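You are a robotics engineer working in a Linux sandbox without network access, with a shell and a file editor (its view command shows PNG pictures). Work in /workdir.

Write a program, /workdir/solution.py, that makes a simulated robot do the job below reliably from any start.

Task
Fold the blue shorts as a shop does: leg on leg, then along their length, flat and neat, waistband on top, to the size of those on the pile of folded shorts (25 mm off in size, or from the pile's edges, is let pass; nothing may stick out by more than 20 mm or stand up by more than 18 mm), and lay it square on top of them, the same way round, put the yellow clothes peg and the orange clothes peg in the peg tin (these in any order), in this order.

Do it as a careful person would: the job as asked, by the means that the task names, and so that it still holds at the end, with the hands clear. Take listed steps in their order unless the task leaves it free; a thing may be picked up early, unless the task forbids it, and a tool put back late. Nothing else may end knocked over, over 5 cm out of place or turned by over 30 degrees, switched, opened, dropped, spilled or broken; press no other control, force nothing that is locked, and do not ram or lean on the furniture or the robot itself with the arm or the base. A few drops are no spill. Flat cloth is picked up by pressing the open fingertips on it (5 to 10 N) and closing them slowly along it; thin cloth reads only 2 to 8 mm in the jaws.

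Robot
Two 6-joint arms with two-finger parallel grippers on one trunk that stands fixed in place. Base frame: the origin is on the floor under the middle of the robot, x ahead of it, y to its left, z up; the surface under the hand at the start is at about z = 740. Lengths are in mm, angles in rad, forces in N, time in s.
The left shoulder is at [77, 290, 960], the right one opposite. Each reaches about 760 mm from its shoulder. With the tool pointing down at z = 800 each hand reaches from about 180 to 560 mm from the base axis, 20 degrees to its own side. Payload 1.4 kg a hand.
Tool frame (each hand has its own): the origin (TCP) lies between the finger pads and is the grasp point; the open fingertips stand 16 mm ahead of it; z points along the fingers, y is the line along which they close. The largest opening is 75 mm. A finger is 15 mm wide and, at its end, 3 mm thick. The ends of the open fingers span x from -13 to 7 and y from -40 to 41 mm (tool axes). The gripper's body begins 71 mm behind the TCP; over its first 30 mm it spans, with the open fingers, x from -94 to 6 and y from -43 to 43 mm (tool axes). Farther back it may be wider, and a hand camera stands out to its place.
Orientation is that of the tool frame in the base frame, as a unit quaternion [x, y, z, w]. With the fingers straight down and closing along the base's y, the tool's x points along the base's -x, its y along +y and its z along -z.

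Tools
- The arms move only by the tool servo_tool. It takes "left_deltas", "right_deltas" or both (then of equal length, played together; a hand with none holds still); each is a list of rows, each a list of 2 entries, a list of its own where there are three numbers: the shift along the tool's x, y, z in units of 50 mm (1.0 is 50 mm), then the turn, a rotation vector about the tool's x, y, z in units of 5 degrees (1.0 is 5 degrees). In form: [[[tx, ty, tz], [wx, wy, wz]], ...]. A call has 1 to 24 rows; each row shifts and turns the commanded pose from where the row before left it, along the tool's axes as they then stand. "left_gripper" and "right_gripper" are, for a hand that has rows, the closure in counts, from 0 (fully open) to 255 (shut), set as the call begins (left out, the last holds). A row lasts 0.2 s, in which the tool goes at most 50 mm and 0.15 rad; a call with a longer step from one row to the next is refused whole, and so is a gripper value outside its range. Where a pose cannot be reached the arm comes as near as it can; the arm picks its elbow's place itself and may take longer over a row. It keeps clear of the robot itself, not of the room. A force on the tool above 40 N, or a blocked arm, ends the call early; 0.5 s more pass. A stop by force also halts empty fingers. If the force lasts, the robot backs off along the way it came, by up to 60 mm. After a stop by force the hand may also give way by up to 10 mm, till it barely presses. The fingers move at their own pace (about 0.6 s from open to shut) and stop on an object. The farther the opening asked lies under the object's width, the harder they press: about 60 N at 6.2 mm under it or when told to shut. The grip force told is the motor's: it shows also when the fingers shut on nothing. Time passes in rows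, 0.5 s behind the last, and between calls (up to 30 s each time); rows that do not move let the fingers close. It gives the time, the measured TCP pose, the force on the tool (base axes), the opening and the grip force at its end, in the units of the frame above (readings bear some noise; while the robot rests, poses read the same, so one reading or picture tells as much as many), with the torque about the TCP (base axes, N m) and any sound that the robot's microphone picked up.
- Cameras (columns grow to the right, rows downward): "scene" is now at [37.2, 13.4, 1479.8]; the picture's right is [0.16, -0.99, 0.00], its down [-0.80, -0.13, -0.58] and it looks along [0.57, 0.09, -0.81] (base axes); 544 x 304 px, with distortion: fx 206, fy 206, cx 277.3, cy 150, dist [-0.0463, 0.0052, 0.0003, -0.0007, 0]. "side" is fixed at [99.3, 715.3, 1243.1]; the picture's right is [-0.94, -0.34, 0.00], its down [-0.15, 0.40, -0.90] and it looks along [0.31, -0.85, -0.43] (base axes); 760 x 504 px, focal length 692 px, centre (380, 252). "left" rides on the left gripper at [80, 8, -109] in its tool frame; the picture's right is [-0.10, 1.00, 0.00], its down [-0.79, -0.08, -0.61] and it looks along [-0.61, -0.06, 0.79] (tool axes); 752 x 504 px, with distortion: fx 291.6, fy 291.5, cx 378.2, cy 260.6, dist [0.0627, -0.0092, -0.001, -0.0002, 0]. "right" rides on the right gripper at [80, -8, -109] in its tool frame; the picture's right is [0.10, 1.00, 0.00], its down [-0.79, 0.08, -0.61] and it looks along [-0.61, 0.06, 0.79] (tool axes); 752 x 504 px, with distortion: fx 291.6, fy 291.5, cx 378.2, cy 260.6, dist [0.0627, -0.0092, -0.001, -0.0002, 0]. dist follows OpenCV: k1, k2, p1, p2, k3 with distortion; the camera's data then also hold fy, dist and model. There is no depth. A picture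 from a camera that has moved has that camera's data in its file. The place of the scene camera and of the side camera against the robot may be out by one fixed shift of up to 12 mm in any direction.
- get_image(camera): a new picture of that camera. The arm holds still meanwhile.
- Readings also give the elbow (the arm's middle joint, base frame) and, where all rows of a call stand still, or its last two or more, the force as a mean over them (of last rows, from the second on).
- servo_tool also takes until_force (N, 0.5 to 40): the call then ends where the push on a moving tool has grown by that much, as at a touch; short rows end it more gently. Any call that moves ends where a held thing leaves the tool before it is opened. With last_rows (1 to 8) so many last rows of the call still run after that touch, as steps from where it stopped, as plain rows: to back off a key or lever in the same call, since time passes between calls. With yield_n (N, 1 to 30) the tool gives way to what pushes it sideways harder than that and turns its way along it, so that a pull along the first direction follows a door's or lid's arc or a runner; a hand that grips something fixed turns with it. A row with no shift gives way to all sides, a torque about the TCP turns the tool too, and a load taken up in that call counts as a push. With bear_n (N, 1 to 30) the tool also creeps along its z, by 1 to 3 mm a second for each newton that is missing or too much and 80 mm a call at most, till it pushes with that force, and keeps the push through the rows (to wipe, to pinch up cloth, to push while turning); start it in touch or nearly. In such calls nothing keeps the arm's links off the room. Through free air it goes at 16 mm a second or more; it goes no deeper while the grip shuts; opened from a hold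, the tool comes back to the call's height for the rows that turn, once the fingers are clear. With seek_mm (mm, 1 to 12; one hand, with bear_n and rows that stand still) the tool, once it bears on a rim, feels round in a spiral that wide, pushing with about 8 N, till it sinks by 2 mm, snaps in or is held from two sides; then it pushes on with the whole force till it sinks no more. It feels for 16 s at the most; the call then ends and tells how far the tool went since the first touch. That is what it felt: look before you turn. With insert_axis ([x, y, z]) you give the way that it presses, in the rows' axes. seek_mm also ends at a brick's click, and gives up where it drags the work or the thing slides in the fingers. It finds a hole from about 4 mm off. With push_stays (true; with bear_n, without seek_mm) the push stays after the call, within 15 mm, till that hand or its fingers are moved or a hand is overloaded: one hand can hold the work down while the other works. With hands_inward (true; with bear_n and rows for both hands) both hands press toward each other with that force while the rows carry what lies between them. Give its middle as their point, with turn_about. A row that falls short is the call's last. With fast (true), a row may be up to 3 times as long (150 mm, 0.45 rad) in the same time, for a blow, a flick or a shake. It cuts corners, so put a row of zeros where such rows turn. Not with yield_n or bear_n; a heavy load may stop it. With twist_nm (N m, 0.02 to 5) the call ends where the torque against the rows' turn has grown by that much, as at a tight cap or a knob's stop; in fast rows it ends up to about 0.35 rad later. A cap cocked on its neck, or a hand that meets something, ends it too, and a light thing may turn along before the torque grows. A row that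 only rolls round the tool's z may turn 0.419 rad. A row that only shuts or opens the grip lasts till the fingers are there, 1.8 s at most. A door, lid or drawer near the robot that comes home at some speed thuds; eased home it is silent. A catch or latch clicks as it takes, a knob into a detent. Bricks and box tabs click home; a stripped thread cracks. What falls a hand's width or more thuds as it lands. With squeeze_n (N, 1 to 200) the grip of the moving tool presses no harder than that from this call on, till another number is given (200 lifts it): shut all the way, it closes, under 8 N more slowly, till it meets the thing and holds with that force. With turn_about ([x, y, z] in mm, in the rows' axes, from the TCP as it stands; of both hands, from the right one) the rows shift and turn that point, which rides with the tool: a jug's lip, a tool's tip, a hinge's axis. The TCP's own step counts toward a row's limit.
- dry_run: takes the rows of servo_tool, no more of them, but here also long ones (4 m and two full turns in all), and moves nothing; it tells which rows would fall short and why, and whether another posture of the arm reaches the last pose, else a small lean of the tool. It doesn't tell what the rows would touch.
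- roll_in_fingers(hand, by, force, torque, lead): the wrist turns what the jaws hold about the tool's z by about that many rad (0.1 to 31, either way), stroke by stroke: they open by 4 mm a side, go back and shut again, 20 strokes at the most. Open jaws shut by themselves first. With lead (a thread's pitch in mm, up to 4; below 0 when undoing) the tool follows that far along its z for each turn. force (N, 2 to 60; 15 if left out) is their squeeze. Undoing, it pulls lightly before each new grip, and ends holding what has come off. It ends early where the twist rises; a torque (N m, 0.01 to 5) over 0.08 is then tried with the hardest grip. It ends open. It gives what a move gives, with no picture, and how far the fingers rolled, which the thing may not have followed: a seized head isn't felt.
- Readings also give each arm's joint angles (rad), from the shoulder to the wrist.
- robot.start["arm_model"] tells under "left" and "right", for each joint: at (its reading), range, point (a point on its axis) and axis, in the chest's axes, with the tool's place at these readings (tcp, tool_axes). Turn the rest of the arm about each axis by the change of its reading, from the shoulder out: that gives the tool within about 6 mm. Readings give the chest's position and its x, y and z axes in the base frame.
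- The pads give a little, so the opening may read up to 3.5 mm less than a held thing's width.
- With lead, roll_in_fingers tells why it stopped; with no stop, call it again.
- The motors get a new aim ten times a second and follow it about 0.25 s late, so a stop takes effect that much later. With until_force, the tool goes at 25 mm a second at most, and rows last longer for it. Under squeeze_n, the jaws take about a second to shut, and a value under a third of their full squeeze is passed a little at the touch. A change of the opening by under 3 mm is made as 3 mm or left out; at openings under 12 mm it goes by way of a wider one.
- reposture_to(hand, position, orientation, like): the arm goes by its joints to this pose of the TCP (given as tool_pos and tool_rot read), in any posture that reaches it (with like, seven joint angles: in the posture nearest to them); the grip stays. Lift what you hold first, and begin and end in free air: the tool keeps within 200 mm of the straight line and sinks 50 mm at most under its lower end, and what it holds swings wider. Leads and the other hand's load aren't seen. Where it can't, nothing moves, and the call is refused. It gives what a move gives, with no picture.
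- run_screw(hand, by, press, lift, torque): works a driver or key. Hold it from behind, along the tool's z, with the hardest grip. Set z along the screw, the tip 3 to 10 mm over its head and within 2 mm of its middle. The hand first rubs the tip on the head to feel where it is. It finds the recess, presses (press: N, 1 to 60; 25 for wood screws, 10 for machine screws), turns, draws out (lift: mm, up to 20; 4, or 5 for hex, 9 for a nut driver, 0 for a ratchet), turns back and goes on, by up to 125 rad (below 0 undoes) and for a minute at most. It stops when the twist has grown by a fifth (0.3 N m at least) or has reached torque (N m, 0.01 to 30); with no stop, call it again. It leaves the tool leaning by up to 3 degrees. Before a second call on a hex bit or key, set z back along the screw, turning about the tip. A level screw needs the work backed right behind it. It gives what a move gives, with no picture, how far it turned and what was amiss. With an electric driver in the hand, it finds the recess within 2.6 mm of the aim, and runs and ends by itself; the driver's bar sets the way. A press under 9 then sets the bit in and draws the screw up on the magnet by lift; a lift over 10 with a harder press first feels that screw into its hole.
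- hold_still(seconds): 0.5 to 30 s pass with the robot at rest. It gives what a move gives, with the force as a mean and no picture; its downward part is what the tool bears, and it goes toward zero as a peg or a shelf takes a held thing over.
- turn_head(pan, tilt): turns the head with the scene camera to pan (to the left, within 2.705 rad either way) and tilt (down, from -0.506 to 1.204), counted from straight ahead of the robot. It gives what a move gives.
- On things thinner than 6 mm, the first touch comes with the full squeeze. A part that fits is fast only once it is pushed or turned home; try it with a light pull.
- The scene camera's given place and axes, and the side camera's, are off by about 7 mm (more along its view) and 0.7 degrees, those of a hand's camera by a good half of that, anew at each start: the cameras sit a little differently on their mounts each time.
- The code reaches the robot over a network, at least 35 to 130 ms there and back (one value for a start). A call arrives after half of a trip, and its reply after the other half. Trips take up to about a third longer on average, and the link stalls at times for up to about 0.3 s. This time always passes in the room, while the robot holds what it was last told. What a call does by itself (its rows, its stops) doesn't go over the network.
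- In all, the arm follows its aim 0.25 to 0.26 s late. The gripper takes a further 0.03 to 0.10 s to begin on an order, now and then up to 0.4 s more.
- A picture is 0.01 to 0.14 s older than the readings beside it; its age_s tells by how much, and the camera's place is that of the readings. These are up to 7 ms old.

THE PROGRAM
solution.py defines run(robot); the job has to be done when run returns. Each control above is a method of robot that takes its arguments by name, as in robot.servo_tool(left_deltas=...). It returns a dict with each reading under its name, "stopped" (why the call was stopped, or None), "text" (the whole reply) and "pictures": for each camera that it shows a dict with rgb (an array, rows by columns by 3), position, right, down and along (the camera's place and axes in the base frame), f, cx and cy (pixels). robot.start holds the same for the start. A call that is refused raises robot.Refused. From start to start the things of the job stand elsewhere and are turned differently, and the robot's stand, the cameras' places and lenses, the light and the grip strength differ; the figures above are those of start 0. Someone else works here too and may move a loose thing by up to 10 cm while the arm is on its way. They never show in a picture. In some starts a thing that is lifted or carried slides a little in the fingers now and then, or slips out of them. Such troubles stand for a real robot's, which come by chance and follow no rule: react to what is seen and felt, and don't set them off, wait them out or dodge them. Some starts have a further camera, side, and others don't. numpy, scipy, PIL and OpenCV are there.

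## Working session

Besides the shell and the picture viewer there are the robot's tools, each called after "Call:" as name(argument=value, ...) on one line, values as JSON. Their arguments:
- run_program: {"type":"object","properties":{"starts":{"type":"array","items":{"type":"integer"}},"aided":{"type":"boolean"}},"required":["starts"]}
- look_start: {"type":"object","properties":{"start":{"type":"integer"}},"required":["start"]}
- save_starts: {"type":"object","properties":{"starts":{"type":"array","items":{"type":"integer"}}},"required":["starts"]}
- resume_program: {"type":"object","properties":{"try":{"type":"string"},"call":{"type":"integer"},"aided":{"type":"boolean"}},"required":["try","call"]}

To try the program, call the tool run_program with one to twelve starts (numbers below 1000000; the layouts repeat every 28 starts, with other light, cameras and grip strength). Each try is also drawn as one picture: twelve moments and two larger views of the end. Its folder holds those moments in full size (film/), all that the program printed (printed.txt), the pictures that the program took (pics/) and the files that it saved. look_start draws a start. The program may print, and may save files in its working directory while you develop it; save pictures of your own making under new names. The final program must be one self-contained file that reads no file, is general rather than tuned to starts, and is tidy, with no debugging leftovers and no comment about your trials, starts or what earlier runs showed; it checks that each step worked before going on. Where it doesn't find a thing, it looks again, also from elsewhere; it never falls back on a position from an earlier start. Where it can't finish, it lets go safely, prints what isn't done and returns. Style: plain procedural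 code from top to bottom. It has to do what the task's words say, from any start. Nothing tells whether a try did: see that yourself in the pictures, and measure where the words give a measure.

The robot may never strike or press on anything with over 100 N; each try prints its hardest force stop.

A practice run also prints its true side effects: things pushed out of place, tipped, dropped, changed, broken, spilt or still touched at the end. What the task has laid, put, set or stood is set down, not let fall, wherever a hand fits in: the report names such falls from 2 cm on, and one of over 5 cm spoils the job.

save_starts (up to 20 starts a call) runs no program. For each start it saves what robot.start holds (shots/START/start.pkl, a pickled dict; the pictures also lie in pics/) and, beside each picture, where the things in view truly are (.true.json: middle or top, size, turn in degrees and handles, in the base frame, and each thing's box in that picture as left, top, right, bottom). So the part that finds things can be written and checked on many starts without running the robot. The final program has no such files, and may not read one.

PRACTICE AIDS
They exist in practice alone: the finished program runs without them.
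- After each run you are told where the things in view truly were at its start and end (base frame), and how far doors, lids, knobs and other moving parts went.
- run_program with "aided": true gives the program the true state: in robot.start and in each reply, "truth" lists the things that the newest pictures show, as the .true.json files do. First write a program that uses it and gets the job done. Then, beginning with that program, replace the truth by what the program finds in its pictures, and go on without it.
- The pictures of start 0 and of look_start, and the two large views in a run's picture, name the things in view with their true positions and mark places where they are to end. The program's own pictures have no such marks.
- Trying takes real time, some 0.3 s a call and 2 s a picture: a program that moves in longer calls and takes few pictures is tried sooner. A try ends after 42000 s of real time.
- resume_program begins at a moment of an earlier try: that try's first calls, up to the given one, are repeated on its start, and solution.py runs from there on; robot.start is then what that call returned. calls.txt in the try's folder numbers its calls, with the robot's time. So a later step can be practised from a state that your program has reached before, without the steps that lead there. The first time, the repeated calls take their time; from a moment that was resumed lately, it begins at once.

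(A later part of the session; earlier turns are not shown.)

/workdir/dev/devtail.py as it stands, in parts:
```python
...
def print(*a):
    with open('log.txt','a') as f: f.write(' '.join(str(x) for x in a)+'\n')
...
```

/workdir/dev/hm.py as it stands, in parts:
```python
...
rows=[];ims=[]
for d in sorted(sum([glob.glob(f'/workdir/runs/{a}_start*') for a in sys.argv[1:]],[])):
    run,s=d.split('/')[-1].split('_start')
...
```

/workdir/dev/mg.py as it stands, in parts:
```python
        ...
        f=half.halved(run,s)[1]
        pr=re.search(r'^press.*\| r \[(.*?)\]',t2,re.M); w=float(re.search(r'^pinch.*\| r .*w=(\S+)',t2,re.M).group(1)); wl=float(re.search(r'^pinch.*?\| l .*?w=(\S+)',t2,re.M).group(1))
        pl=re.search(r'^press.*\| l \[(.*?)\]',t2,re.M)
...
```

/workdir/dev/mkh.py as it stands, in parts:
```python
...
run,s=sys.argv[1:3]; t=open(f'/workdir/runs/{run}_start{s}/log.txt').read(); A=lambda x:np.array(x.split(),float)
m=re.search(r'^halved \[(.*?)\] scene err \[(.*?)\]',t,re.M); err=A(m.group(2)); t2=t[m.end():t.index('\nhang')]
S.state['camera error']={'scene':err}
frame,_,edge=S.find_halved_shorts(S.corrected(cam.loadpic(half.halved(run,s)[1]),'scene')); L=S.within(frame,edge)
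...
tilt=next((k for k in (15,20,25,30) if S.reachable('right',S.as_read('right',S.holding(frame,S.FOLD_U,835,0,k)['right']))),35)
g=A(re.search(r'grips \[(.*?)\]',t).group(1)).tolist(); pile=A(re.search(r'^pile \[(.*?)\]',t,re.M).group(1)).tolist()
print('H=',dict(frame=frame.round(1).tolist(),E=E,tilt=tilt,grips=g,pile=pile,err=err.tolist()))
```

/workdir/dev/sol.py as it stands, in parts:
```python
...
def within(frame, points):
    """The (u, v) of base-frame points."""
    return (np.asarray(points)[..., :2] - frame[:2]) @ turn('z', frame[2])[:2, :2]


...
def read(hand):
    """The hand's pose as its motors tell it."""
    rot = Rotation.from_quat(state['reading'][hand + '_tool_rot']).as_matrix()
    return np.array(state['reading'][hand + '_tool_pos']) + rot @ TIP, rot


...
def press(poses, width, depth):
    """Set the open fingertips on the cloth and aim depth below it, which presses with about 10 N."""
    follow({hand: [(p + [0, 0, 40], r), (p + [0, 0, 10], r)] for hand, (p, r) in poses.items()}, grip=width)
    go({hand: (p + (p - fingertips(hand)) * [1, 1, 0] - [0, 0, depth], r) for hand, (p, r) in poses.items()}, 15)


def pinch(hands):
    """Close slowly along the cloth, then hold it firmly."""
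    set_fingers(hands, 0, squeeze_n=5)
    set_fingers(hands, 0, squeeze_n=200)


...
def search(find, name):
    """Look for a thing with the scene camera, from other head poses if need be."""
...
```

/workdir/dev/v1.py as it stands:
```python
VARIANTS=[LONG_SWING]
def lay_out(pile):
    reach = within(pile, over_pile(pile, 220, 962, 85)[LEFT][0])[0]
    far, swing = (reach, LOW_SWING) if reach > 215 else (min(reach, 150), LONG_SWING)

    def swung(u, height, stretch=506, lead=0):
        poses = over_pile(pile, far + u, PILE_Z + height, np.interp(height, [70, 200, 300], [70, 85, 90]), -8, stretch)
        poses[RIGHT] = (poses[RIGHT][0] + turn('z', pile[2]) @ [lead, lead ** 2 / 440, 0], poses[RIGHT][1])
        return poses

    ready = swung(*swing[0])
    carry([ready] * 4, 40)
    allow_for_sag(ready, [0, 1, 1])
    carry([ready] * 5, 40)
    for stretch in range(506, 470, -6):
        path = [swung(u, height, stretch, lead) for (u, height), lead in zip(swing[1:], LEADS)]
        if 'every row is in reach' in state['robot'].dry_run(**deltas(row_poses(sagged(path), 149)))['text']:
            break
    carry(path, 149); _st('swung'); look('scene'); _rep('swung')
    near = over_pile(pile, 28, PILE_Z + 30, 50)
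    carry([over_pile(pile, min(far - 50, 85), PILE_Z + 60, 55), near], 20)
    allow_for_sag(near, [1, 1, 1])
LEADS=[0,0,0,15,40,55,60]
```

View /workdir/view/a.png

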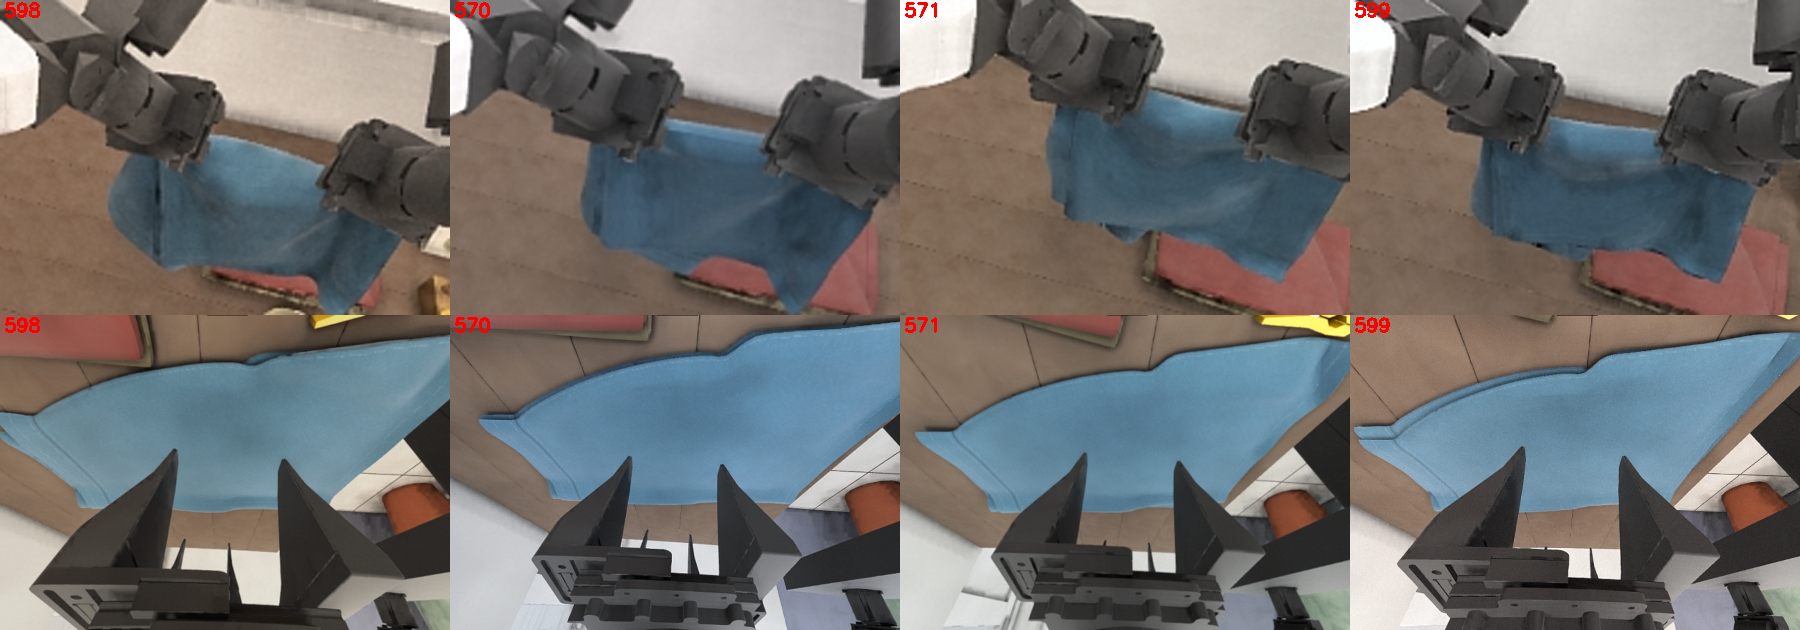

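```bash
cd /workdir/dev; sed -i 's/\[70, 85, 90\]), -8, stretch)/[70, 85, 90]), TILT, stretch)/; s/^LEADS=.*/LEADS=[0]*7; TILT=12/' v1.py; sed -i "s/    carry(\[ready\] \* 5, 40)/    carry([ready] * 5, 40); look('scene'); _rep('ready')/" v1.py; (cat sol.py devtail.py; python mkh.py 034 598; cat v1.py r5.py) > ../solution.py; cat mt.sh; sed -n 1,60p mock.py | cut -c1-200
```

```text
mkdir -p /tmp/mock; cd /tmp/mock; python - "$@" <<'P'
import sys; sys.path.insert(0,'/workdir/dev')
import m2
for i in sys.argv[1:]: m2.go(int(i),'/workdir/solution.py')
P
"""kinematic stand-in for the robot: checks row limits and reach"""
import sys,os,copy,glob,importlib.util,numpy as np
from scipy.spatial.transform import Rotation as Rot
import cam, ik as IK
class Refused(Exception): pass
class Mock:
    Refused=Refused
    def __init__(s,i,scene=None):
        s.i=i; s.start=cam.load(i); s.start['truth']=list(cam.truth(i).values()); s.t=0; s.n=0; s.np=0; s.warn=[]
        s.P={h:(np.array(s.start[h+'_tool_pos'],float),Rot.from_quat(s.start[h+'_tool_rot']).as_matrix()) for h in IK.BASE}
        s.w={h:75. for h in IK.BASE}; s.scene=scene; s.trace=[]
    def reply(s):
        r={k:v for k,v in s.start.items() if k!='pictures'}; r['pictures']={}; r['stopped']=None; r['text']=''; r['time_s']=round(s.t,1)
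        for h,(p,R) in s.P.items():
            q=p.copy(); q[2]+=max(0,744-(p+14*R[:,2])[2])
            r[h+'_tool_pos']=q.tolist(); r[h+'_tool_rot']=Rot.from_matrix(R).as_quat().tolist(); r[h+'_grip_width']=max(s.w[h],s.held(h)); r[h+'_gripper_force']=20.*(s.w[h]<s.held(h))
        return r
    def held(s,h): return 7.
    def servo_tool(s,**k):
        s.n+=1; n=None
        for h in s.P:
            rows=k.get(h+'_deltas')
            if h+'_gripper' in k:
                assert rows and 0<=k[h+'_gripper']<=255; s.w[h]=75*(1-k[h+'_gripper']/255)
            if not rows: continue
            assert 1<=len(rows)<=24 and n in (None,len(rows)); n=len(rows)
            for j,(t,w) in enumerate(rows):
                t=np.array(t)*50; w=np.radians(np.array(w)*5); m=3 if k.get('fast') else 1
                assert np.linalg.norm(t)<=50.001*m and np.linalg.norm(w)<=0.15001*m,(s.n,t,w)
                p,R=s.P[h]; s.P[h]=p,R=p+R@t,R@Rot.from_rotvec(w).as_matrix(); s.trace.append((s.n,h,p,R))
                if not IK.ok(h,p,R,dmax=512,m=0.0):
                    q,d=IK.ik(h,p,R); w=f'call {s.n} {h} row {j} p={p.round()} d={d:.0f} q={None if q is None else q.round(2)}'
                    if not s.warn or s.warn[-1].split()[:3]!=w.split()[:3]: s.warn.append(w)
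        s.t+=0.2*n+0.6; return s.reply()
    def turn_head(s,**k): s.n+=1; s.t+=1; return s.reply()
    def hold_still(s,seconds): s.n+=1; s.t+=seconds; return s.reply()
    def dry_run(s,**k): return {'text':'every row is in reach'}
    def get_image(s,camera):
        s.n+=1; s.np+=1; r=s.reply(); r['pictures']={camera:s.scene if (camera=='scene' and s.scene) else s.start['pictures'][camera]}; return r
def module(path='/workdir/solution.py'):
    sp=importlib.util.spec_from_file_location('sol',path); m=importlib.util.module_from_spec(sp); sp.loader.exec_module(m); return m
if __name__=='__main__':
    os.makedirs('/tmp/mock',exist_ok=True); os.chdir('/tmp/mock')
    for i in map(int,sys.argv[1:]):
        open('log.txt','w'); r=Mock(i); module().run(r); print(i,'t',round(r.t),'calls',r.n,'pics',r.np,*r.warn,sep=' | ' if r.warn else ' ')
        t=open('log.txt').read()
        if 'Traceback' in t: print(t[t.find('Traceback'):])
```

Call:
resume_program(try="034_start598", call=60, aided=true)

```text
start 598: the program ran to its end; ended at 86 s after 10 calls; force stops 0; side effects: line shorts is still touched; picture: runs/038_start598/film.png
truly, at the start (base frame, mm): blue shorts middle [553.0, 160.0, 743.0], its own corners (two of the hem, then the upper outer ends) [[315.0, -157.0, 746.0], [315.0, 477.0, 746.0], [795.0, 358.0, 747.0], [794.0, -35.0, 750.0]], the middle of its top edge [795.0, 160.0, 743.0], 100% lying open; yellow clothes peg middle [377.0, -183.0, 748.0], turned 7.0 degrees; peg tin top [443.0, -288.0, 744.0], turned -108.0 degrees; orange clothes peg middle [320.0, -256.0, 748.0], turned 3.0 degrees; peg tin middle [443.0, -288.0, 765.0], turned -108.0 degrees
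truly, at the end (base frame, mm): blue shorts middle [672.0, -291.0, 786.0], its own corners (two of the hem, then the upper outer ends) [[679.0, -478.0, 761.0], [658.0, -461.0, 762.0], [833.0, -328.0, 776.0], [850.0, -276.0, 764.0]], the middle of its top edge [804.0, -140.0, 798.0], 31% lying open; yellow clothes peg middle [382.0, -200.0, 748.0], turned 6.0 degrees; peg tin top [443.0, -288.0, 744.0], turned -108.0 degrees; orange clothes peg middle [320.0, -256.0, 748.0], turned 3.0 degrees; cruet post middle [615.0, -545.0, 806.0], turned -90.0 degrees; folded beige shorts middle [677.0, -300.0, 748.0], turned -89.0 degrees; folded red shorts middle [683.0, -305.0, 764.0], turned -87.0 degrees; green stopper middle [495.0, -545.0, 785.0], turned -90.0 degrees; peg tin middle [443.0, -288.0, 765.0], turned -108.0 degrees; red stopper middle [443.0, -545.0, 785.0], turned -90.0 degrees; gallery plate middle [575.0, -682.0, 748.0], turned -90.0 degrees; mustard pot middle [435.0, -655.0, 762.0], turned -90.0 degrees; cruet set leaflet middle [818.0, -750.0, 873.0], turned -90.0 degrees
```

```bash
cd /workdir; d=$(ls -d runs/*_start598 | tail -1); grep -v 'box' $d/log.txt | cut -c1-170
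```

```text
hang t=76 | l [ 476   11 1090] d=[ -8  -2 -17] Fz=-6 w=8.2 | r [ 464 -232 1082] d=[ -1  11 -18] Fz=-3 w=6.6
reach [100.  -24.5]
VARIANT ((-56, 361), (-129, 337), (-258, 356), (-165, 352), (-53, 359), (-5, 238), (-11, 104), (-45, 72))
sag t=79 | l [ 583 -177 1110] d=[ -3   0 -23] Fz=-4 w=7.8 | r [ 594 -400 1117] d=[ -4   0 -16] Fz=-1 w=6.2
    ready top 1153.0 [[38, -320, 995], [2, -304, 979], [98, -152, 909], [78, -97, 884], [160, -6, 966]]
   dry every row is in reach
swung t=83 | l [ 594 -176  839] d=[ -2   0 -28] Fz=-5 w=7.4 | r [ 606 -394  854] d=[-2  5 -6] Fz=-1 w=5.5
    swung top 873.0 [[111, -325, 767], [97, -307, 770], [292, -193, 772], [309, -142, 757], [280, -1, 792]]
sag t=85 | l [ 574 -175  814] d=[  4   3 -11] Fz=-4 w=7.4 | r [ 590 -397  825] d=[9 3 6] Fz=-1 w=5.1
    REP top 849.0 [[126, -331, 761], [106, -312, 762], [288, -189, 776], [307, -138, 764], [268, 0, 797]]
   seen (np.float64(282.0), np.float64(276.0), np.float64(21.0))
```

```bash
cd /workdir/dev; cat > sk.py <<'E'
"""sk.py runs: skew of the packet against the hands' located errors"""
import sys,re,glob,ast,numpy as np
A=lambda x:np.array(x.split(),float)
def rows(runs):
    out=[]
    for d in sorted(sum([glob.glob(f'/workdir/runs/{a}_start*') for a in runs],[])):
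        run,s=d.split('/')[-1].split('_start')
        try:
            t=open(d+'/log.txt').read(); m=re.search(r'^halved \[(.*?)\] scene err \[(.*?)\]\n +true top \S+ (.*)',t,re.M); t2=t[m.end():t.index('\nhang')]
            c=np.array(ast.literal_eval(re.search(r'REP top \S+ (\[.*\])',t).group(1)),float)
        except Exception: continue
        if len(re.findall('^pinch',t2,re.M))>1: continue
        E={h+k:np.concatenate([A(x) for x in re.findall(rf'locate {h} {k} \w+ \[(.*?)\] \[(.*?)\]',t2)[-1]]) for h in ('left','right') for k in ('red','blue')}
        P=[A(x) for x in re.findall(r'\| . \[(.*?)\]',re.search(r'^pinch.*',t2,re.M).group(0))]
        P0=[A(x) for x in re.findall(r'\| . \[(.*?)\]',re.search(r'^press.*',t2,re.M).group(0))]
        N=[A(x) for x in re.findall(r'\| . \[(.*?)\]',re.findall(r'^sag.*',t,re.M)[1])]
        out.append(dict(run=run,s=int(s),c=c,E=E,P=P,P0=P0,N=N,frame=A(m.group(1)),err=A(m.group(2)),true=np.array(ast.literal_eval(m.group(3)),float),pile=A(re.search(r'^pile \[(.*?)\]',t,re.M).group(1))))
    return out
if __name__=='__main__':
    import sol as S
    for r in sorted(rows(sys.argv[1:]),key=lambda r:r['s']%28):
        c=r['c']; w=lambda f,p:S.within(f,p)[0]
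        print(r['run'],r['s'],'L%-2d'%(r['s']%28),'neck-waist %3d neckv %3d waist %3d hem %3d'%(c[4,0]-c[2:4,0].mean(),c[4,1],c[2:4,0].mean(),c[0,0]),
          '| press u %3d %3d pinch %3d %3d near %2d %2d'%(*[w(r['frame'],p) for p in r['P0']+r['P']],*[w(r['pile'],p) for p in r['N']]),'| blue x %3d %3d red x %3d %3d'%tuple(r['E'][k][0] for k in ('leftblue','rightblue','leftred','rightred')))
E
python sk.py 025 027 028 034
```

```text
028 532 L0  neck-waist  -8 neckv -16 waist 281 hem 226 | press u 211 205 pinch 226 207 near 30 27 | blue x  -5 -13 red x  -7  -8
028 533 L1  neck-waist  -2 neckv -20 waist 288 hem 221 | press u 208 208 pinch 218 209 near 28 33 | blue x   8  -7 red x -21 -12
034 561 L1  neck-waist -15 neckv  -1 waist 281 hem 216 | press u 208 207 pinch 214 206 near 28 31 | blue x   5   2 red x  -1   5
025 450 L2  neck-waist -20 neckv  16 waist 297 hem 175 | press u 202 204 pinch 212 205 near 23 23 | blue x  -6   4 red x -10 -12
028 535 L3  neck-waist   3 neckv -25 waist 284 hem 221 | press u 209 207 pinch 215 208 near 29 32 | blue x  -7  -7 red x  -9  -3
025 452 L4  neck-waist   2 neckv -21 waist 283 hem 218 | press u 206 203 pinch 219 203 near 27 24 | blue x  -4  -6 red x -13 -11
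027 508 L4  neck-waist  -9 neckv  -6 waist 283 hem 193 | press u 206 202 pinch 221 205 near 22 20 | blue x  -4  -2 red x -13  -9
027 509 L5  neck-waist   8 neckv -28 waist 275 hem 199 | press u 204 202 pinch 215 202 near 22 23 | blue x   2 -10 red x -10  -4
028 538 L6  neck-waist -14 neckv  -7 waist 288 hem 217 | press u 210 205 pinch 216 206 near 28 28 | blue x   0   5 red x   2   3
034 566 L6  neck-waist -15 neckv   9 waist 285 hem 205 | press u 210 206 pinch 225 206 near 27 28 | blue x   4  -2 red x   2  -8
027 511 L7  neck-waist  15 neckv -37 waist 286 hem 198 | press u 201 202 pinch 205 205 near 26 25 | blue x   1  -1 red x -11  -4
025 456 L8  neck-waist   4 neckv -15 waist 286 hem 204 | press u 204 203 pinch 211 200 near 26 22 | blue x   1  -3 red x   4 -10
028 540 L8  neck-waist   8 neckv -24 waist 288 hem 216 | press u 209 208 pinch 214 204 near 30 29 | blue x  -1  -7 red x  -8 -10
025 457 L9  neck-waist -31 neckv  28 waist 283 hem 204 | press u 204 204 pinch 217 202 near 22 20 | blue x   8   7 red x  -7  -6
027 513 L9  neck-waist -22 neckv  15 waist 275 hem 193 | press u 205 203 pinch 216 206 near 27 23 | blue x   6   1 red x  -2  -3
028 541 L9  neck-waist -29 neckv  22 waist 275 hem 202 | press u 212 209 pinch 218 212 near 27 29 | blue x   5   2 red x -12  -7
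034 569 L9  neck-waist -25 neckv  13 waist 281 hem 191 | press u 209 207 pinch 221 209 near 34 28 | blue x   7   5 red x   1   2
027 514 L10 neck-waist   1 neckv -17 waist 297 hem 194 | press u 206 204 pinch 212 207 near 25 27 | blue x   6   0 red x  -3  -5
034 570 L10 neck-waist   1 neckv -21 waist 288 hem 177 | press u 213 210 pinch 224 216 near 30 36 | blue x   1   1 red x -22 -17
034 598 L10 neck-waist -32 neckv   5 waist 298 hem  94 | press u 210 203 pinch 220 205 near 30 34 | blue x -11  20 red x -15   5
025 459 L11 neck-waist   7 neckv -21 waist 296 hem 193 | press u 205 207 pinch 208 208 near 33 27 | blue x  -7  -3 red x  -2  -5
034 571 L11 neck-waist  -6 neckv  -3 waist 289 hem 199 | press u 210 208 pinch 218 211 near 38 35 | blue x -17   1 red x   4  -3
034 599 L11 neck-waist -12 neckv  -5 waist 295 hem 187 | press u 208 207 pinch 213 204 near 38 38 | blue x  -9  -2 red x   2  -2
027 516 L12 neck-waist -18 neckv  -6 waist 296 hem 198 | press u 207 203 pinch 222 207 near 24 25 | blue x  -1  -5 red x -17 -15
034 572 L12 neck-waist  -6 neckv -11 waist 295 hem 183 | press u 208 206 pinch 227 214 near 31 31 | blue x   0  -1 red x -14 -15
025 462 L14 neck-waist -16 neckv  11 waist 285 hem 163 | press u 205 206 pinch 215 208 near 22 23 | blue x   2   1 red x  -1 -10
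027 519 L15 neck-waist -10 neckv   5 waist 280 hem 211 | press u 204 203 pinch 216 201 near 24 22 | blue x   0  -9 red x  -2  -7
025 464 L16 neck-waist -15 neckv   0 waist 288 hem 210 | press u 206 203 pinch 212 204 near 23 24 | blue x -13  -7 red x  -4   0
027 520 L16 neck-waist -12 neckv  -6 waist 290 hem 212 | press u 205 202 pinch 212 199 near 22 24 | blue x -10 -13 red x  -7  -4
034 576 L16 neck-waist   8 neckv -30 waist 275 hem 190 | press u 209 207 pinch 217 213 near 32 29 | blue x -12  -1 red x  -6   5
028 549 L17 neck-waist   7 neckv -25 waist 292 hem 204 | press u 209 207 pinch 217 207 near 38 30 | blue x  -4  -7 red x -13  -5
027 523 L19 neck-waist   1 neckv -26 waist 277 hem 205 | press u 201 201 pinch 215 205 near 20 22 | blue x   6  -3 red x   2   5
025 468 L20 neck-waist -15 neckv   1 waist 282 hem 199 | press u 204 201 pinch 216 197 near 23 25 | blue x  -1  -9 red x   0 -12
028 553 L21 neck-waist   9 neckv -34 waist 297 hem 223 | press u 212 209 pinch 223 211 near 30 32 | blue x   8  -3 red x -19  -3
034 581 L21 neck-waist  33 neckv -62 waist 285 hem 204 | press u 209 204 pinch 215 212 near 32 30 | blue x  13  -6 red x -13   2
028 554 L22 neck-waist   2 neckv -23 waist 285 hem 209 | press u 209 207 pinch 212 207 near 29 28 | blue x  -5  -7 red x  -8  -7
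025 471 L23 neck-waist -13 neckv   1 waist 290 hem 209 | press u 205 206 pinch 215 201 near 25 21 | blue x -12 -12 red x -12 -16
028 556 L24 neck-waist  -7 neckv  -4 waist 277 hem 188 | press u 210 213 pinch 222 216 near 27 30 | blue x   3   1 red x   1  -2
028 558 L26 neck-waist -28 neckv  13 waist 295 hem 210 | press u 208 211 pinch 218 215 near 32 33 | blue x -11   9 red x  -3  -9
034 586 L26 neck-waist -17 neckv  16 waist 291 hem 218 | press u 210 209 pinch 215 212 near 30 31 | blue x -10  -7 red x  -1 -19
034 614 L26 neck-waist  -5 neckv  -7 waist 293 hem 210 | press u 209 207 pinch 213 211 near 29 29 | blue x   1  -8 red x   5  -9
```

```bash
cd /workdir/dev; cat > sk2.py <<'E'
import numpy as np,sk,sol as S
np.set_printoptions(precision=2,suppress=True,linewidth=200)
R=sk.rows(['025','027','028','034']); w=lambda f,p:S.within(f,p)[0]
c=np.array([r['c'] for r in R]); y=c[:,4,0]-c[:,2:4,0].mean(1); nv=c[:,4,1]
F={f'{k}{j}':np.array([r['E'][k][j] for r in R]) for k in ('leftblue','rightblue','leftred','rightred') for j in range(6)}
T=np.array([r['true'] for r in R]); TL=np.array([S.within(r['frame'],r['true']) for r in R])
F['dx']=F['leftblue0']-F['rightblue0']; F['dxred']=F['leftred0']-F['rightred0']
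F['hemdv']=TL[:,1,1]-TL[:,0,1]; F['waistdv']=TL[:,2,1]-TL[:,3,1]; F['hemdu']=TL[:,1,0]-TL[:,0,0]; F['waistdu']=TL[:,2,0]-TL[:,3,0]
F['neck0']=TL[:,4,0]-TL[:,2:4,0].mean(1); F['neckv0']=TL[:,4,1]; F['head']=np.array([r['frame'][2] for r in R]); F['pilehead']=np.array([r['pile'][2] for r in R])
F['pinchd']=np.array([w(r['frame'],r['P'][0])-w(r['frame'],r['P'][1]) for r in R]); F['neard']=np.array([w(r['pile'],r['N'][0])-w(r['pile'],r['N'][1]) for r in R])
F['pilex']=np.array([r['pile'][0] for r in R]); F['piley']=np.array([r['pile'][1] for r in R])
for name,Y in (('skew',y),('neckv',nv),('waist',c[:,2:4,0].mean(1)),('neck',c[:,4,0])):
    print(name,'mean %.1f sd %.1f'%(Y.mean(),Y.std())); ch=[]
    for _ in range(4):
        def fit(ks):
            X=np.c_[np.ones(len(Y)),np.array([F[k] for k in ks]).T]; b=np.linalg.lstsq(X,Y,rcond=None)[0]; return (Y-X@b).std(),b
        k=min((k for k in F if k not in ch),key=lambda k:fit(ch+[k])[0]); ch.append(k); print('   ',ch,'%.1f'%fit(ch)[0],fit(ch)[1])
E
python sk2.py
```

```text
skew mean -7.3 sd 13.8
    ['leftblue1'] 11.6 [-7.05  1.82]
    ['leftblue1', 'rightblue0'] 9.9 [-9.43  1.71 -0.95]
    ['leftblue1', 'rightblue0', 'hemdv'] 8.9 [-9.86  1.71 -0.98 -0.46]
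    ['leftblue1', 'rightblue0', 'hemdv', 'dxred'] 7.8 [-10.57   1.5   -1.14  -0.49  -0.56]
neckv mean -8.4 sd 18.2
    ['rightblue2'] 15.1 [-5.57  1.93]
    ['rightblue2', 'leftred1'] 13.1 [ 9.23  1.57 -0.9 ]
    ['rightblue2', 'leftred1', 'leftblue0'] 9.7 [18.66  1.35 -1.61 -1.52]
    ['rightblue2', 'leftred1', 'leftblue0', 'hemdv'] 8.6 [16.54  1.33 -1.47 -1.64  0.51]
waist mean 287.0 sd 6.8
    ['hemdv'] 5.9 [286.74  -0.36]
    ['hemdv', 'rightblue1'] 5.5 [285.9   -0.32   0.28]
    ['hemdv', 'rightblue1', 'leftblue3'] 5.2 [286.48  -0.19   0.38   1.01]
    ['hemdv', 'rightblue1', 'leftblue3', 'leftred0'] 4.9 [285.1   -0.19   0.37   1.09  -0.23]
neck mean 279.8 sd 15.1
    ['leftred1'] 11.8 [261.12   1.09]
    ['leftred1', 'dx'] 9.7 [256.84   1.3    0.76]
    ['leftred1', 'dx', 'hemdv'] 7.6 [259.95   1.08   0.89  -0.68]
    ['leftred1', 'dx', 'hemdv', 'leftred0'] 6.8 [257.67   1.04   0.84  -0.71  -0.48]
```

```bash
cd /workdir; ls; ls runs | tail -30; wc -l dev/sol.py; sed -n 1,330p dev/sol.py
```

```text
__pycache__
dev
pics
runs
shots
solution.py
start0
view
028_start538
028_start540
028_start541
028_start543
028_start549
028_start553
028_start554
028_start556
028_start558
029_start543
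030_start543
031_start543
032_start543
033_start543
034_start561
034_start566
034_start569
034_start570
034_start571
034_start572
034_start576
034_start581
034_start586
034_start598
034_start599
034_start614
035_start581
036_start598
037_start598
038_start598
894 dev/sol.py
"""Fold the blue shorts, lay them on the pile, then put both clothes pegs in the tin.

Lengths are in mm and angles in degrees. A hand's pose is (fingertip point, rotation matrix).
A flat thing's frame is (x, y, heading); within it u runs away from the robot and v to the left.
"""
import re

import cv2
import numpy as np
from scipy.optimize import least_squares
from scipy.spatial.transform import Rotation, Slerp

LEFT, RIGHT = HANDS = ('left', 'right')
TIP = np.array([0, 0, 14.0])
ARM_BASE = {LEFT: np.array([60, 300, 960.0]), RIGHT: np.array([60, -300, 960.0])}
JOINT_LOW = np.array([-1.536, 0.035, -1.536, 0.035, -2.059])
JOINT_HIGH = np.array([2.059, 3.054, 1.536, 3.107, 2.059])
HEAD_VIEWS = ((0.3, 1.05), (-0.25, 1.1), (0.6, 0.95))
TABLE_AREA = (120, 1000, -700, 800)

TABLE_Z, CLOTH_Z, HALVED_Z, PILE_EDGE_Z, PILE_Z, RIM_Z, PLATFORM_Z = 740, 744, 748, 766, 772, 790, 860
TIN_RADIUS, PEG_LENGTH = 52, 76
# Outlines: the shorts from the middle of the hem line, the pile from its near left corner.
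LEG = [(187, 0), (172, 14), (150, 20), (0, 36), (0, 316), (170, 299), (190, 286), (260, 275),
       (300, 264), (340, 248), (380, 230), (435, 200), (484, 195), (477, 0)]
FLAT_SHORTS = LEG + [(u, -v) for u, v in LEG[-2:0:-1]]
LEG_ON_LEG = [(u, -v) for u, v in LEG]
PILE = [(1, -5), (120, 0), (273, 2), (269, -60), (272, -188), (235, -192), (201, -212), (199, -280),
        (178, -303), (60, -294), (25, -286), (-1, -272)]
FOLD_U = 205
# Swings that lay the hanging shorts out: (u from the farthest hold, height over the pile), 0.2 s apart.
LOW_SWING = ((-120, 313), (-60, 313), (0, 313), (0, 248), (0, 188), (-15, 153), (-35, 128))
LONG_SWING = ((-56, 361), (-129, 337), (-258, 356), (-165, 352), (-53, 359), (-5, 238), (-11, 104), (-45, 72))

state = {}


class Failed(Exception):
    """A step could not be done."""


# ---------------------------------------------------------------- geometry

def turn(axis, angle):
    return Rotation.from_euler(axis, angle, degrees=True).as_matrix()


def downward(heading, tilt=0):
    """Fingers down, leaning by tilt toward heading; the camera is on the opposite side."""
    return turn('z', heading) @ turn('y', 180 - tilt)


def point(frame, u, v, z):
    return np.array([frame[0], frame[1], z]) + turn('z', frame[2]) @ [u, v, 0]


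def within(frame, points):
    """The (u, v) of base-frame points."""
    return (np.asarray(points)[..., :2] - frame[:2]) @ turn('z', frame[2])[:2, :2]


def reachable(hand, pose, stretch=495):
    """Whether the arm takes this pose, off its joint limits and with the wrist within stretch."""
    tip, rot = pose
    wrist = tip - 180.3 * rot[:, 2] - 44.1 * rot[:, 0] - ARM_BASE[hand]
    out = np.array([*wrist[:2], 0]) / np.hypot(*wrist[:2])
    pitch = (np.arctan2(rot[:, 2] @ out, rot[2, 2]) + np.pi / 2) % (2 * np.pi) - np.pi / 2
    r, z = wrist @ out - 20 - 74 * np.sin(pitch), wrist[2] - 74 * np.cos(pitch)
    if not 20 < np.hypot(r, z) <= stretch:
        return False
    upper, lower = 264, 252.2
    bend = np.arccos((r * r + z * z - upper ** 2 - lower ** 2) / (2 * upper * lower))
    shoulder = np.arctan2(r, z) - np.arctan2(lower * np.sin(bend), upper + lower * np.cos(bend))
    elbow = bend + np.arctan2(60, 245)
    swivel = np.arccos(np.clip(np.cross(out, rot[:, 2])[2], -1, 1))
    across = np.cos(pitch) * out - [0, 0, np.sin(pitch)]
    roll = np.arctan2(rot[:, 0] @ np.cross(rot[:, 2], across), rot[:, 0] @ across)
    joints = np.array([shoulder, elbow, pitch - shoulder - elbow, swivel, roll])
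    return bool(((joints > JOINT_LOW + 0.05) & (joints < JOINT_HIGH - 0.05)).all())


def leaning(hand, tip, heading):
    """The most upright rotation with this heading in which the hand reaches the point."""
    out = np.degrees(np.arctan2(*(tip - ARM_BASE[hand])[1::-1]))
    for lean in range(0, 65, 5):
        rot = turn('z', out) @ turn('y', -lean) @ turn('z', -out) @ downward(heading)
        if reachable(hand, (tip, rot), 490):
            break
    return rot


# ---------------------------------------------------------------- moving

def read(hand):
    """The hand's pose as its motors tell it."""
    rot = Rotation.from_quat(state['reading'][hand + '_tool_rot']).as_matrix()
    return np.array(state['reading'][hand + '_tool_pos']) + rot @ TIP, rot


def as_true(hand, pose):
    offset, skew = state['hand error'][hand]
    return pose[0] + offset, pose[1] @ skew


def as_read(hand, pose):
    offset, skew = state['hand error'][hand]
    return pose[0] - offset, pose[1] @ skew.T


def fingertips(hand):
    return as_true(hand, read(hand))[0]


def opening(hand):
    return state['reading'][hand + '_grip_width']


def apart(a, b):
    """Distance and angle (rad) between two poses."""
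    shift = max(np.linalg.norm(b[0] - a[0]), np.linalg.norm(b[0] - a[0] - (b[1] - a[1]) @ TIP))
    return shift, Rotation.from_matrix(a[1].T @ b[1]).magnitude()


def rows_along(start, poses):
    rows = []
    for (p, r), (q, s) in zip([start] + poses, poses):
        shift = r.T @ (q - s @ TIP - p + r @ TIP)
        spin = Rotation.from_matrix(r.T @ s).as_rotvec(degrees=True)
        rows.append([(shift / 50).tolist(), (spin / 5).tolist()])
    return rows


def row_poses(paths, step):
    """Each hand's aims on the way through its poses, at most step mm apart."""
    step_angle = min(0.44, step * 0.003) if step > 50 else 0.145
    poses = {hand: [state['aim'][hand]] for hand in paths}
    for goals in zip(*paths.values()):
        goals = [as_read(hand, goal) for hand, goal in zip(paths, goals)]
        gaps = [apart(poses[hand][-1], goal) for hand, goal in zip(paths, goals)]
        count = int(max(max(d / step, a / step_angle) for d, a in gaps)) + 1
        for hand, (q, s) in zip(paths, goals):
            p, r = poses[hand][-1]
            rotations = Slerp([0, count], Rotation.from_matrix([r, s]))
            poses[hand] += [(p + (q - p) * k / count, rotations(k).as_matrix()) for k in range(1, count + 1)]
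    return {hand: poses[hand][1:] for hand in paths}


def deltas(poses):
    return {hand + '_deltas': rows_along(state['aim'][hand], poses[hand][:24]) for hand in poses}


def follow(paths, step=30, grip=None, **options):
    """Lead each hand through its poses. False if the robot stopped or fell short, which ends a call."""
    poses = row_poses(paths, step)
    if step > 50:
        options['fast'] = True
    if grip is not None:
        options.update({hand + '_gripper': int(round(255 * (1 - min(grip, 75) / 75))) for hand in paths})
    while all(poses.values()):
        reply = state['reading'] = state['robot'].servo_tool(**deltas(poses), **options)
        short = re.findall(r'(\w+) hand out of reach.*?row (\d+).*?short by ([\d.]+) mm and ([\d.]+)', reply['text'])
        rows = min([24] + [int(row) for _, row, _, _ in short])
        far_off = [hand for hand, _, mm, rad in short if float(mm) > 15 or float(rad) > 0.06]
        for hand in paths:
            state['aim'][hand] = read(hand) if reply['stopped'] or hand in far_off else poses[hand][:rows][-1]
            poses[hand] = poses[hand][rows:]
        if reply['stopped'] or short:
            print('Move cut short:', reply['stopped'] or 'out of reach')
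            return False
    return True


def go(goals, step=30, **options):
    return follow({hand: [pose] for hand, pose in goals.items()}, step, **options)


def shift(hands, by, step=20, **options):
    aims = {hand: as_true(hand, state['aim'][hand]) for hand in hands}
    return go({hand: (p + by, r) for hand, (p, r) in aims.items()}, step, **options)


def set_fingers(hands, width, **options):
    shift(hands, 0, grip=width, **options)


def settle(hand, goal, tries=1):
    """The soft arm rests off its aim: move the aim until the fingertips are at the goal."""
    for _ in range(tries):
        error = goal - fingertips(hand)
        if np.linalg.norm(error) > 2.5:
            shift([hand], np.clip(error, -25, 25), 8)


def come_down_to(hand, goal):
    """Reach the goal from above, so that the joints' friction does not bend the further way down."""
    for attempt in range(4):
        error = goal - fingertips(hand)
        if attempt and np.linalg.norm(error[:2]) < 3:
            return
        tip, rot = as_true(hand, state['aim'][hand])
        follow({hand: [(tip + error + [0, 0, 35], rot), (tip + error, rot)]}, 12)


def stand_aside(hands=HANDS):
    """Take the hands out of the scene camera's view of the table."""
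    aside = {LEFT: (np.array([300, 480, 950.0]), downward(45)),
             RIGHT: (np.array([220, -520, 1000.0]), downward(20, 10))}
    state['hand error'].update({hand: (np.zeros(3), np.eye(3)) for hand in hands})
    follow({hand: [aside[hand]] * 3 for hand in hands}, 100)
    for hand in hands:
        if np.any(np.array(apart(aside[hand], read(hand))) > (25, 0.1)):
            tip, rot = aside[hand]
            state['reading'] = state['robot'].reposture_to(hand=hand, position=(tip - rot @ TIP).tolist(),
                                                           orientation=Rotation.from_matrix(rot).as_quat().tolist())
            state['aim'][hand] = aside[hand]


def press(poses, width, depth):
    """Set the open fingertips on the cloth and aim depth below it, which presses with about 10 N."""
    follow({hand: [(p + [0, 0, 40], r), (p + [0, 0, 10], r)] for hand, (p, r) in poses.items()}, grip=width)
    go({hand: (p + (p - fingertips(hand)) * [1, 1, 0] - [0, 0, depth], r) for hand, (p, r) in poses.items()}, 15)


def pinch(hands):
    """Close slowly along the cloth, then hold it firmly."""
    set_fingers(hands, 0, squeeze_n=5)
    set_fingers(hands, 0, squeeze_n=200)


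# ---------------------------------------------------------------- pictures

def corrected(picture, camera):
    """The picture with its camera's place corrected and its colours balanced on the robot's own grey."""
    axes = np.array([picture['right'], picture['down'], picture['along']])
    error = state['camera error'][camera]
    position = picture['position'] + (error if camera == 'scene' else error @ axes)
    rgb = picture['rgb'].astype(np.float32) + 1
    picture = dict(picture, rgb=rgb, position=position, axes=axes)
    grey = top_view(picture, PLATFORM_Z, (70, 150, -200, 200), 4.0)[0] if camera == 'scene' else rgb[400:480, 300:450]
    warmth, yellowness = tints(grey)
    rgb *= np.exp([-np.nanmedian(warmth), 0, np.nanmedian(yellowness) + 0.03])
    table = coloured(rgb, 'table') > 0
    rgb *= 100 / (np.median(rgb[..., 1][table]) if table.mean() > 0.03 else 105)
    return picture


def look(camera):
    return corrected(state['robot'].get_image(camera=camera)['pictures'][camera], camera)


def pixel(picture, points):
    x, y, depth = np.moveaxis((points - picture['position']) @ picture['axes'].T, -1, 0)
    x, y = x / np.maximum(depth, 1), y / np.maximum(depth, 1)
    k1, k2, p1, p2, k3 = picture.get('dist', np.zeros(5))
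    r2 = x * x + y * y
    gain = 1 + k1 * r2 + k2 * r2 ** 2 + k3 * r2 ** 3
    column = picture['f'] * (x * gain + 2 * p1 * x * y + p2 * (r2 + 2 * x * x)) + picture['cx']
    row = picture.get('fy', picture['f']) * (y * gain + 2 * p2 * x * y + p1 * (r2 + 2 * y * y)) + picture['cy']
    return np.where(((r2 < 3.2) & (depth > 1))[..., None], np.stack([column, row], -1), -9)


def top_view(picture, z, area, step, frame=(0, 0, 0)):
    """The colours (NaN where unseen) and the (u, v) of a grid on the level plane at z."""
    u, v = np.meshgrid(np.arange(area[0], area[1], step), np.arange(area[2], area[3], step), indexing='ij')
    points = np.dstack([u, v, 0 * u]) @ turn('z', frame[2]).T + [frame[0], frame[1], z]
    pixels = pixel(picture, points).astype(np.float32)
    return cv2.remap(picture['rgb'], pixels, None, cv2.INTER_LINEAR, borderValue=[np.nan] * 3), np.dstack([u, v])


def around(place, radius):
    return place[0] - radius, place[0] + radius, place[1] - radius, place[1] + radius


def tints(rgb):
    return np.log(rgb[..., 0] / rgb[..., 1]), np.log(rgb[..., 1] / rgb[..., 2])


def coloured(rgb, colour):
    """Which pixels have the colour."""
    warmth, yellowness = tints(rgb)
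    tests = {'blue': (warmth < -0.09) & (warmth + yellowness < -0.2),
             'red': (warmth > 0.32) & (yellowness < 0.2),
             'yellow': (warmth < 0.33) & (yellowness > 0.4),
             'orange': (warmth > 0.4) & (yellowness > 0.2),
             'tin': (abs(warmth - 0.04) < 0.06) & (abs(yellowness - 0.17) < 0.11) & (rgb[..., 1] > 60),
             'robot': (abs(warmth + 0.02) < 0.08) & (abs(yellowness + 0.03) < 0.09) & (rgb[..., 1] < 110),
             'table': (abs(warmth - 0.18) < 0.07) & (abs(yellowness - 0.13) < 0.1)}
    return (tests[colour] & (rgb.max(-1) > 20)).astype(np.uint8)


def patches(mask):
    """The mask's outer contours as (row, column) arrays, the largest first."""
    contours = cv2.findContours(mask, cv2.RETR_EXTERNAL, cv2.CHAIN_APPROX_NONE)[0]
    return [c[:, 0, ::-1] for c in sorted(contours, key=cv2.contourArea, reverse=True)]


# ---------------------------------------------------------------- finding things

def cloth_edge(picture, colour, z, area=TABLE_AREA, step=2.0):
    """Points round the largest patch of the colour, and which of them are its real edge."""
    rgb, xy = top_view(picture, z, area, step)
    found = patches(cv2.morphologyEx(coloured(rgb, colour), cv2.MORPH_OPEN, np.ones((3, 3))))
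    if not found:
        return np.zeros((0, 2)), np.zeros(0, bool)
    hidden = cv2.morphologyEx(coloured(rgb, 'robot') | np.isnan(rgb[..., 0]), cv2.MORPH_OPEN, np.ones((5, 5)))
    cells = tuple(found[0][::2].T)
    return xy[cells], cv2.dilate(hidden, np.ones((7, 7)))[cells] == 0


def off_outline(points, outline):
    corners = np.array(outline, float)
    sides = np.roll(corners, -1, 0) - corners
    offsets = points[:, None] - corners
    along = np.clip((offsets * sides).sum(-1) / (sides * sides).sum(-1), 0, 1)
    return np.linalg.norm(offsets - along[..., None] * sides, axis=-1).min(1)


def find_cloth(picture, colour, z, outline, free_scale=False):
    """Frame, scale and edge points of the cloth with this outline, or None."""
    edge, real = cloth_edge(picture, colour, z)
    if real.sum() < 120:
        return None

    def gaps(q):
        return off_outline(within(q, edge[real]) / (q[3] / 500 if free_scale else 1), outline)

    q = np.array([*(edge.min(0) + edge.max(0) - np.min(outline, 0) - np.max(outline, 0)) / 2, 0, 500])
    for tolerance in (20, 4):
        q = least_squares(gaps, q, loss='cauchy', f_scale=tolerance, x_scale=[1, 1, 0.2, 1], max_nfev=40).x
    return (q[:3], q[3] / 500, edge) if (gaps(q) < 15).mean() > 0.6 and abs(q[3] - 500) < 40 else None
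```

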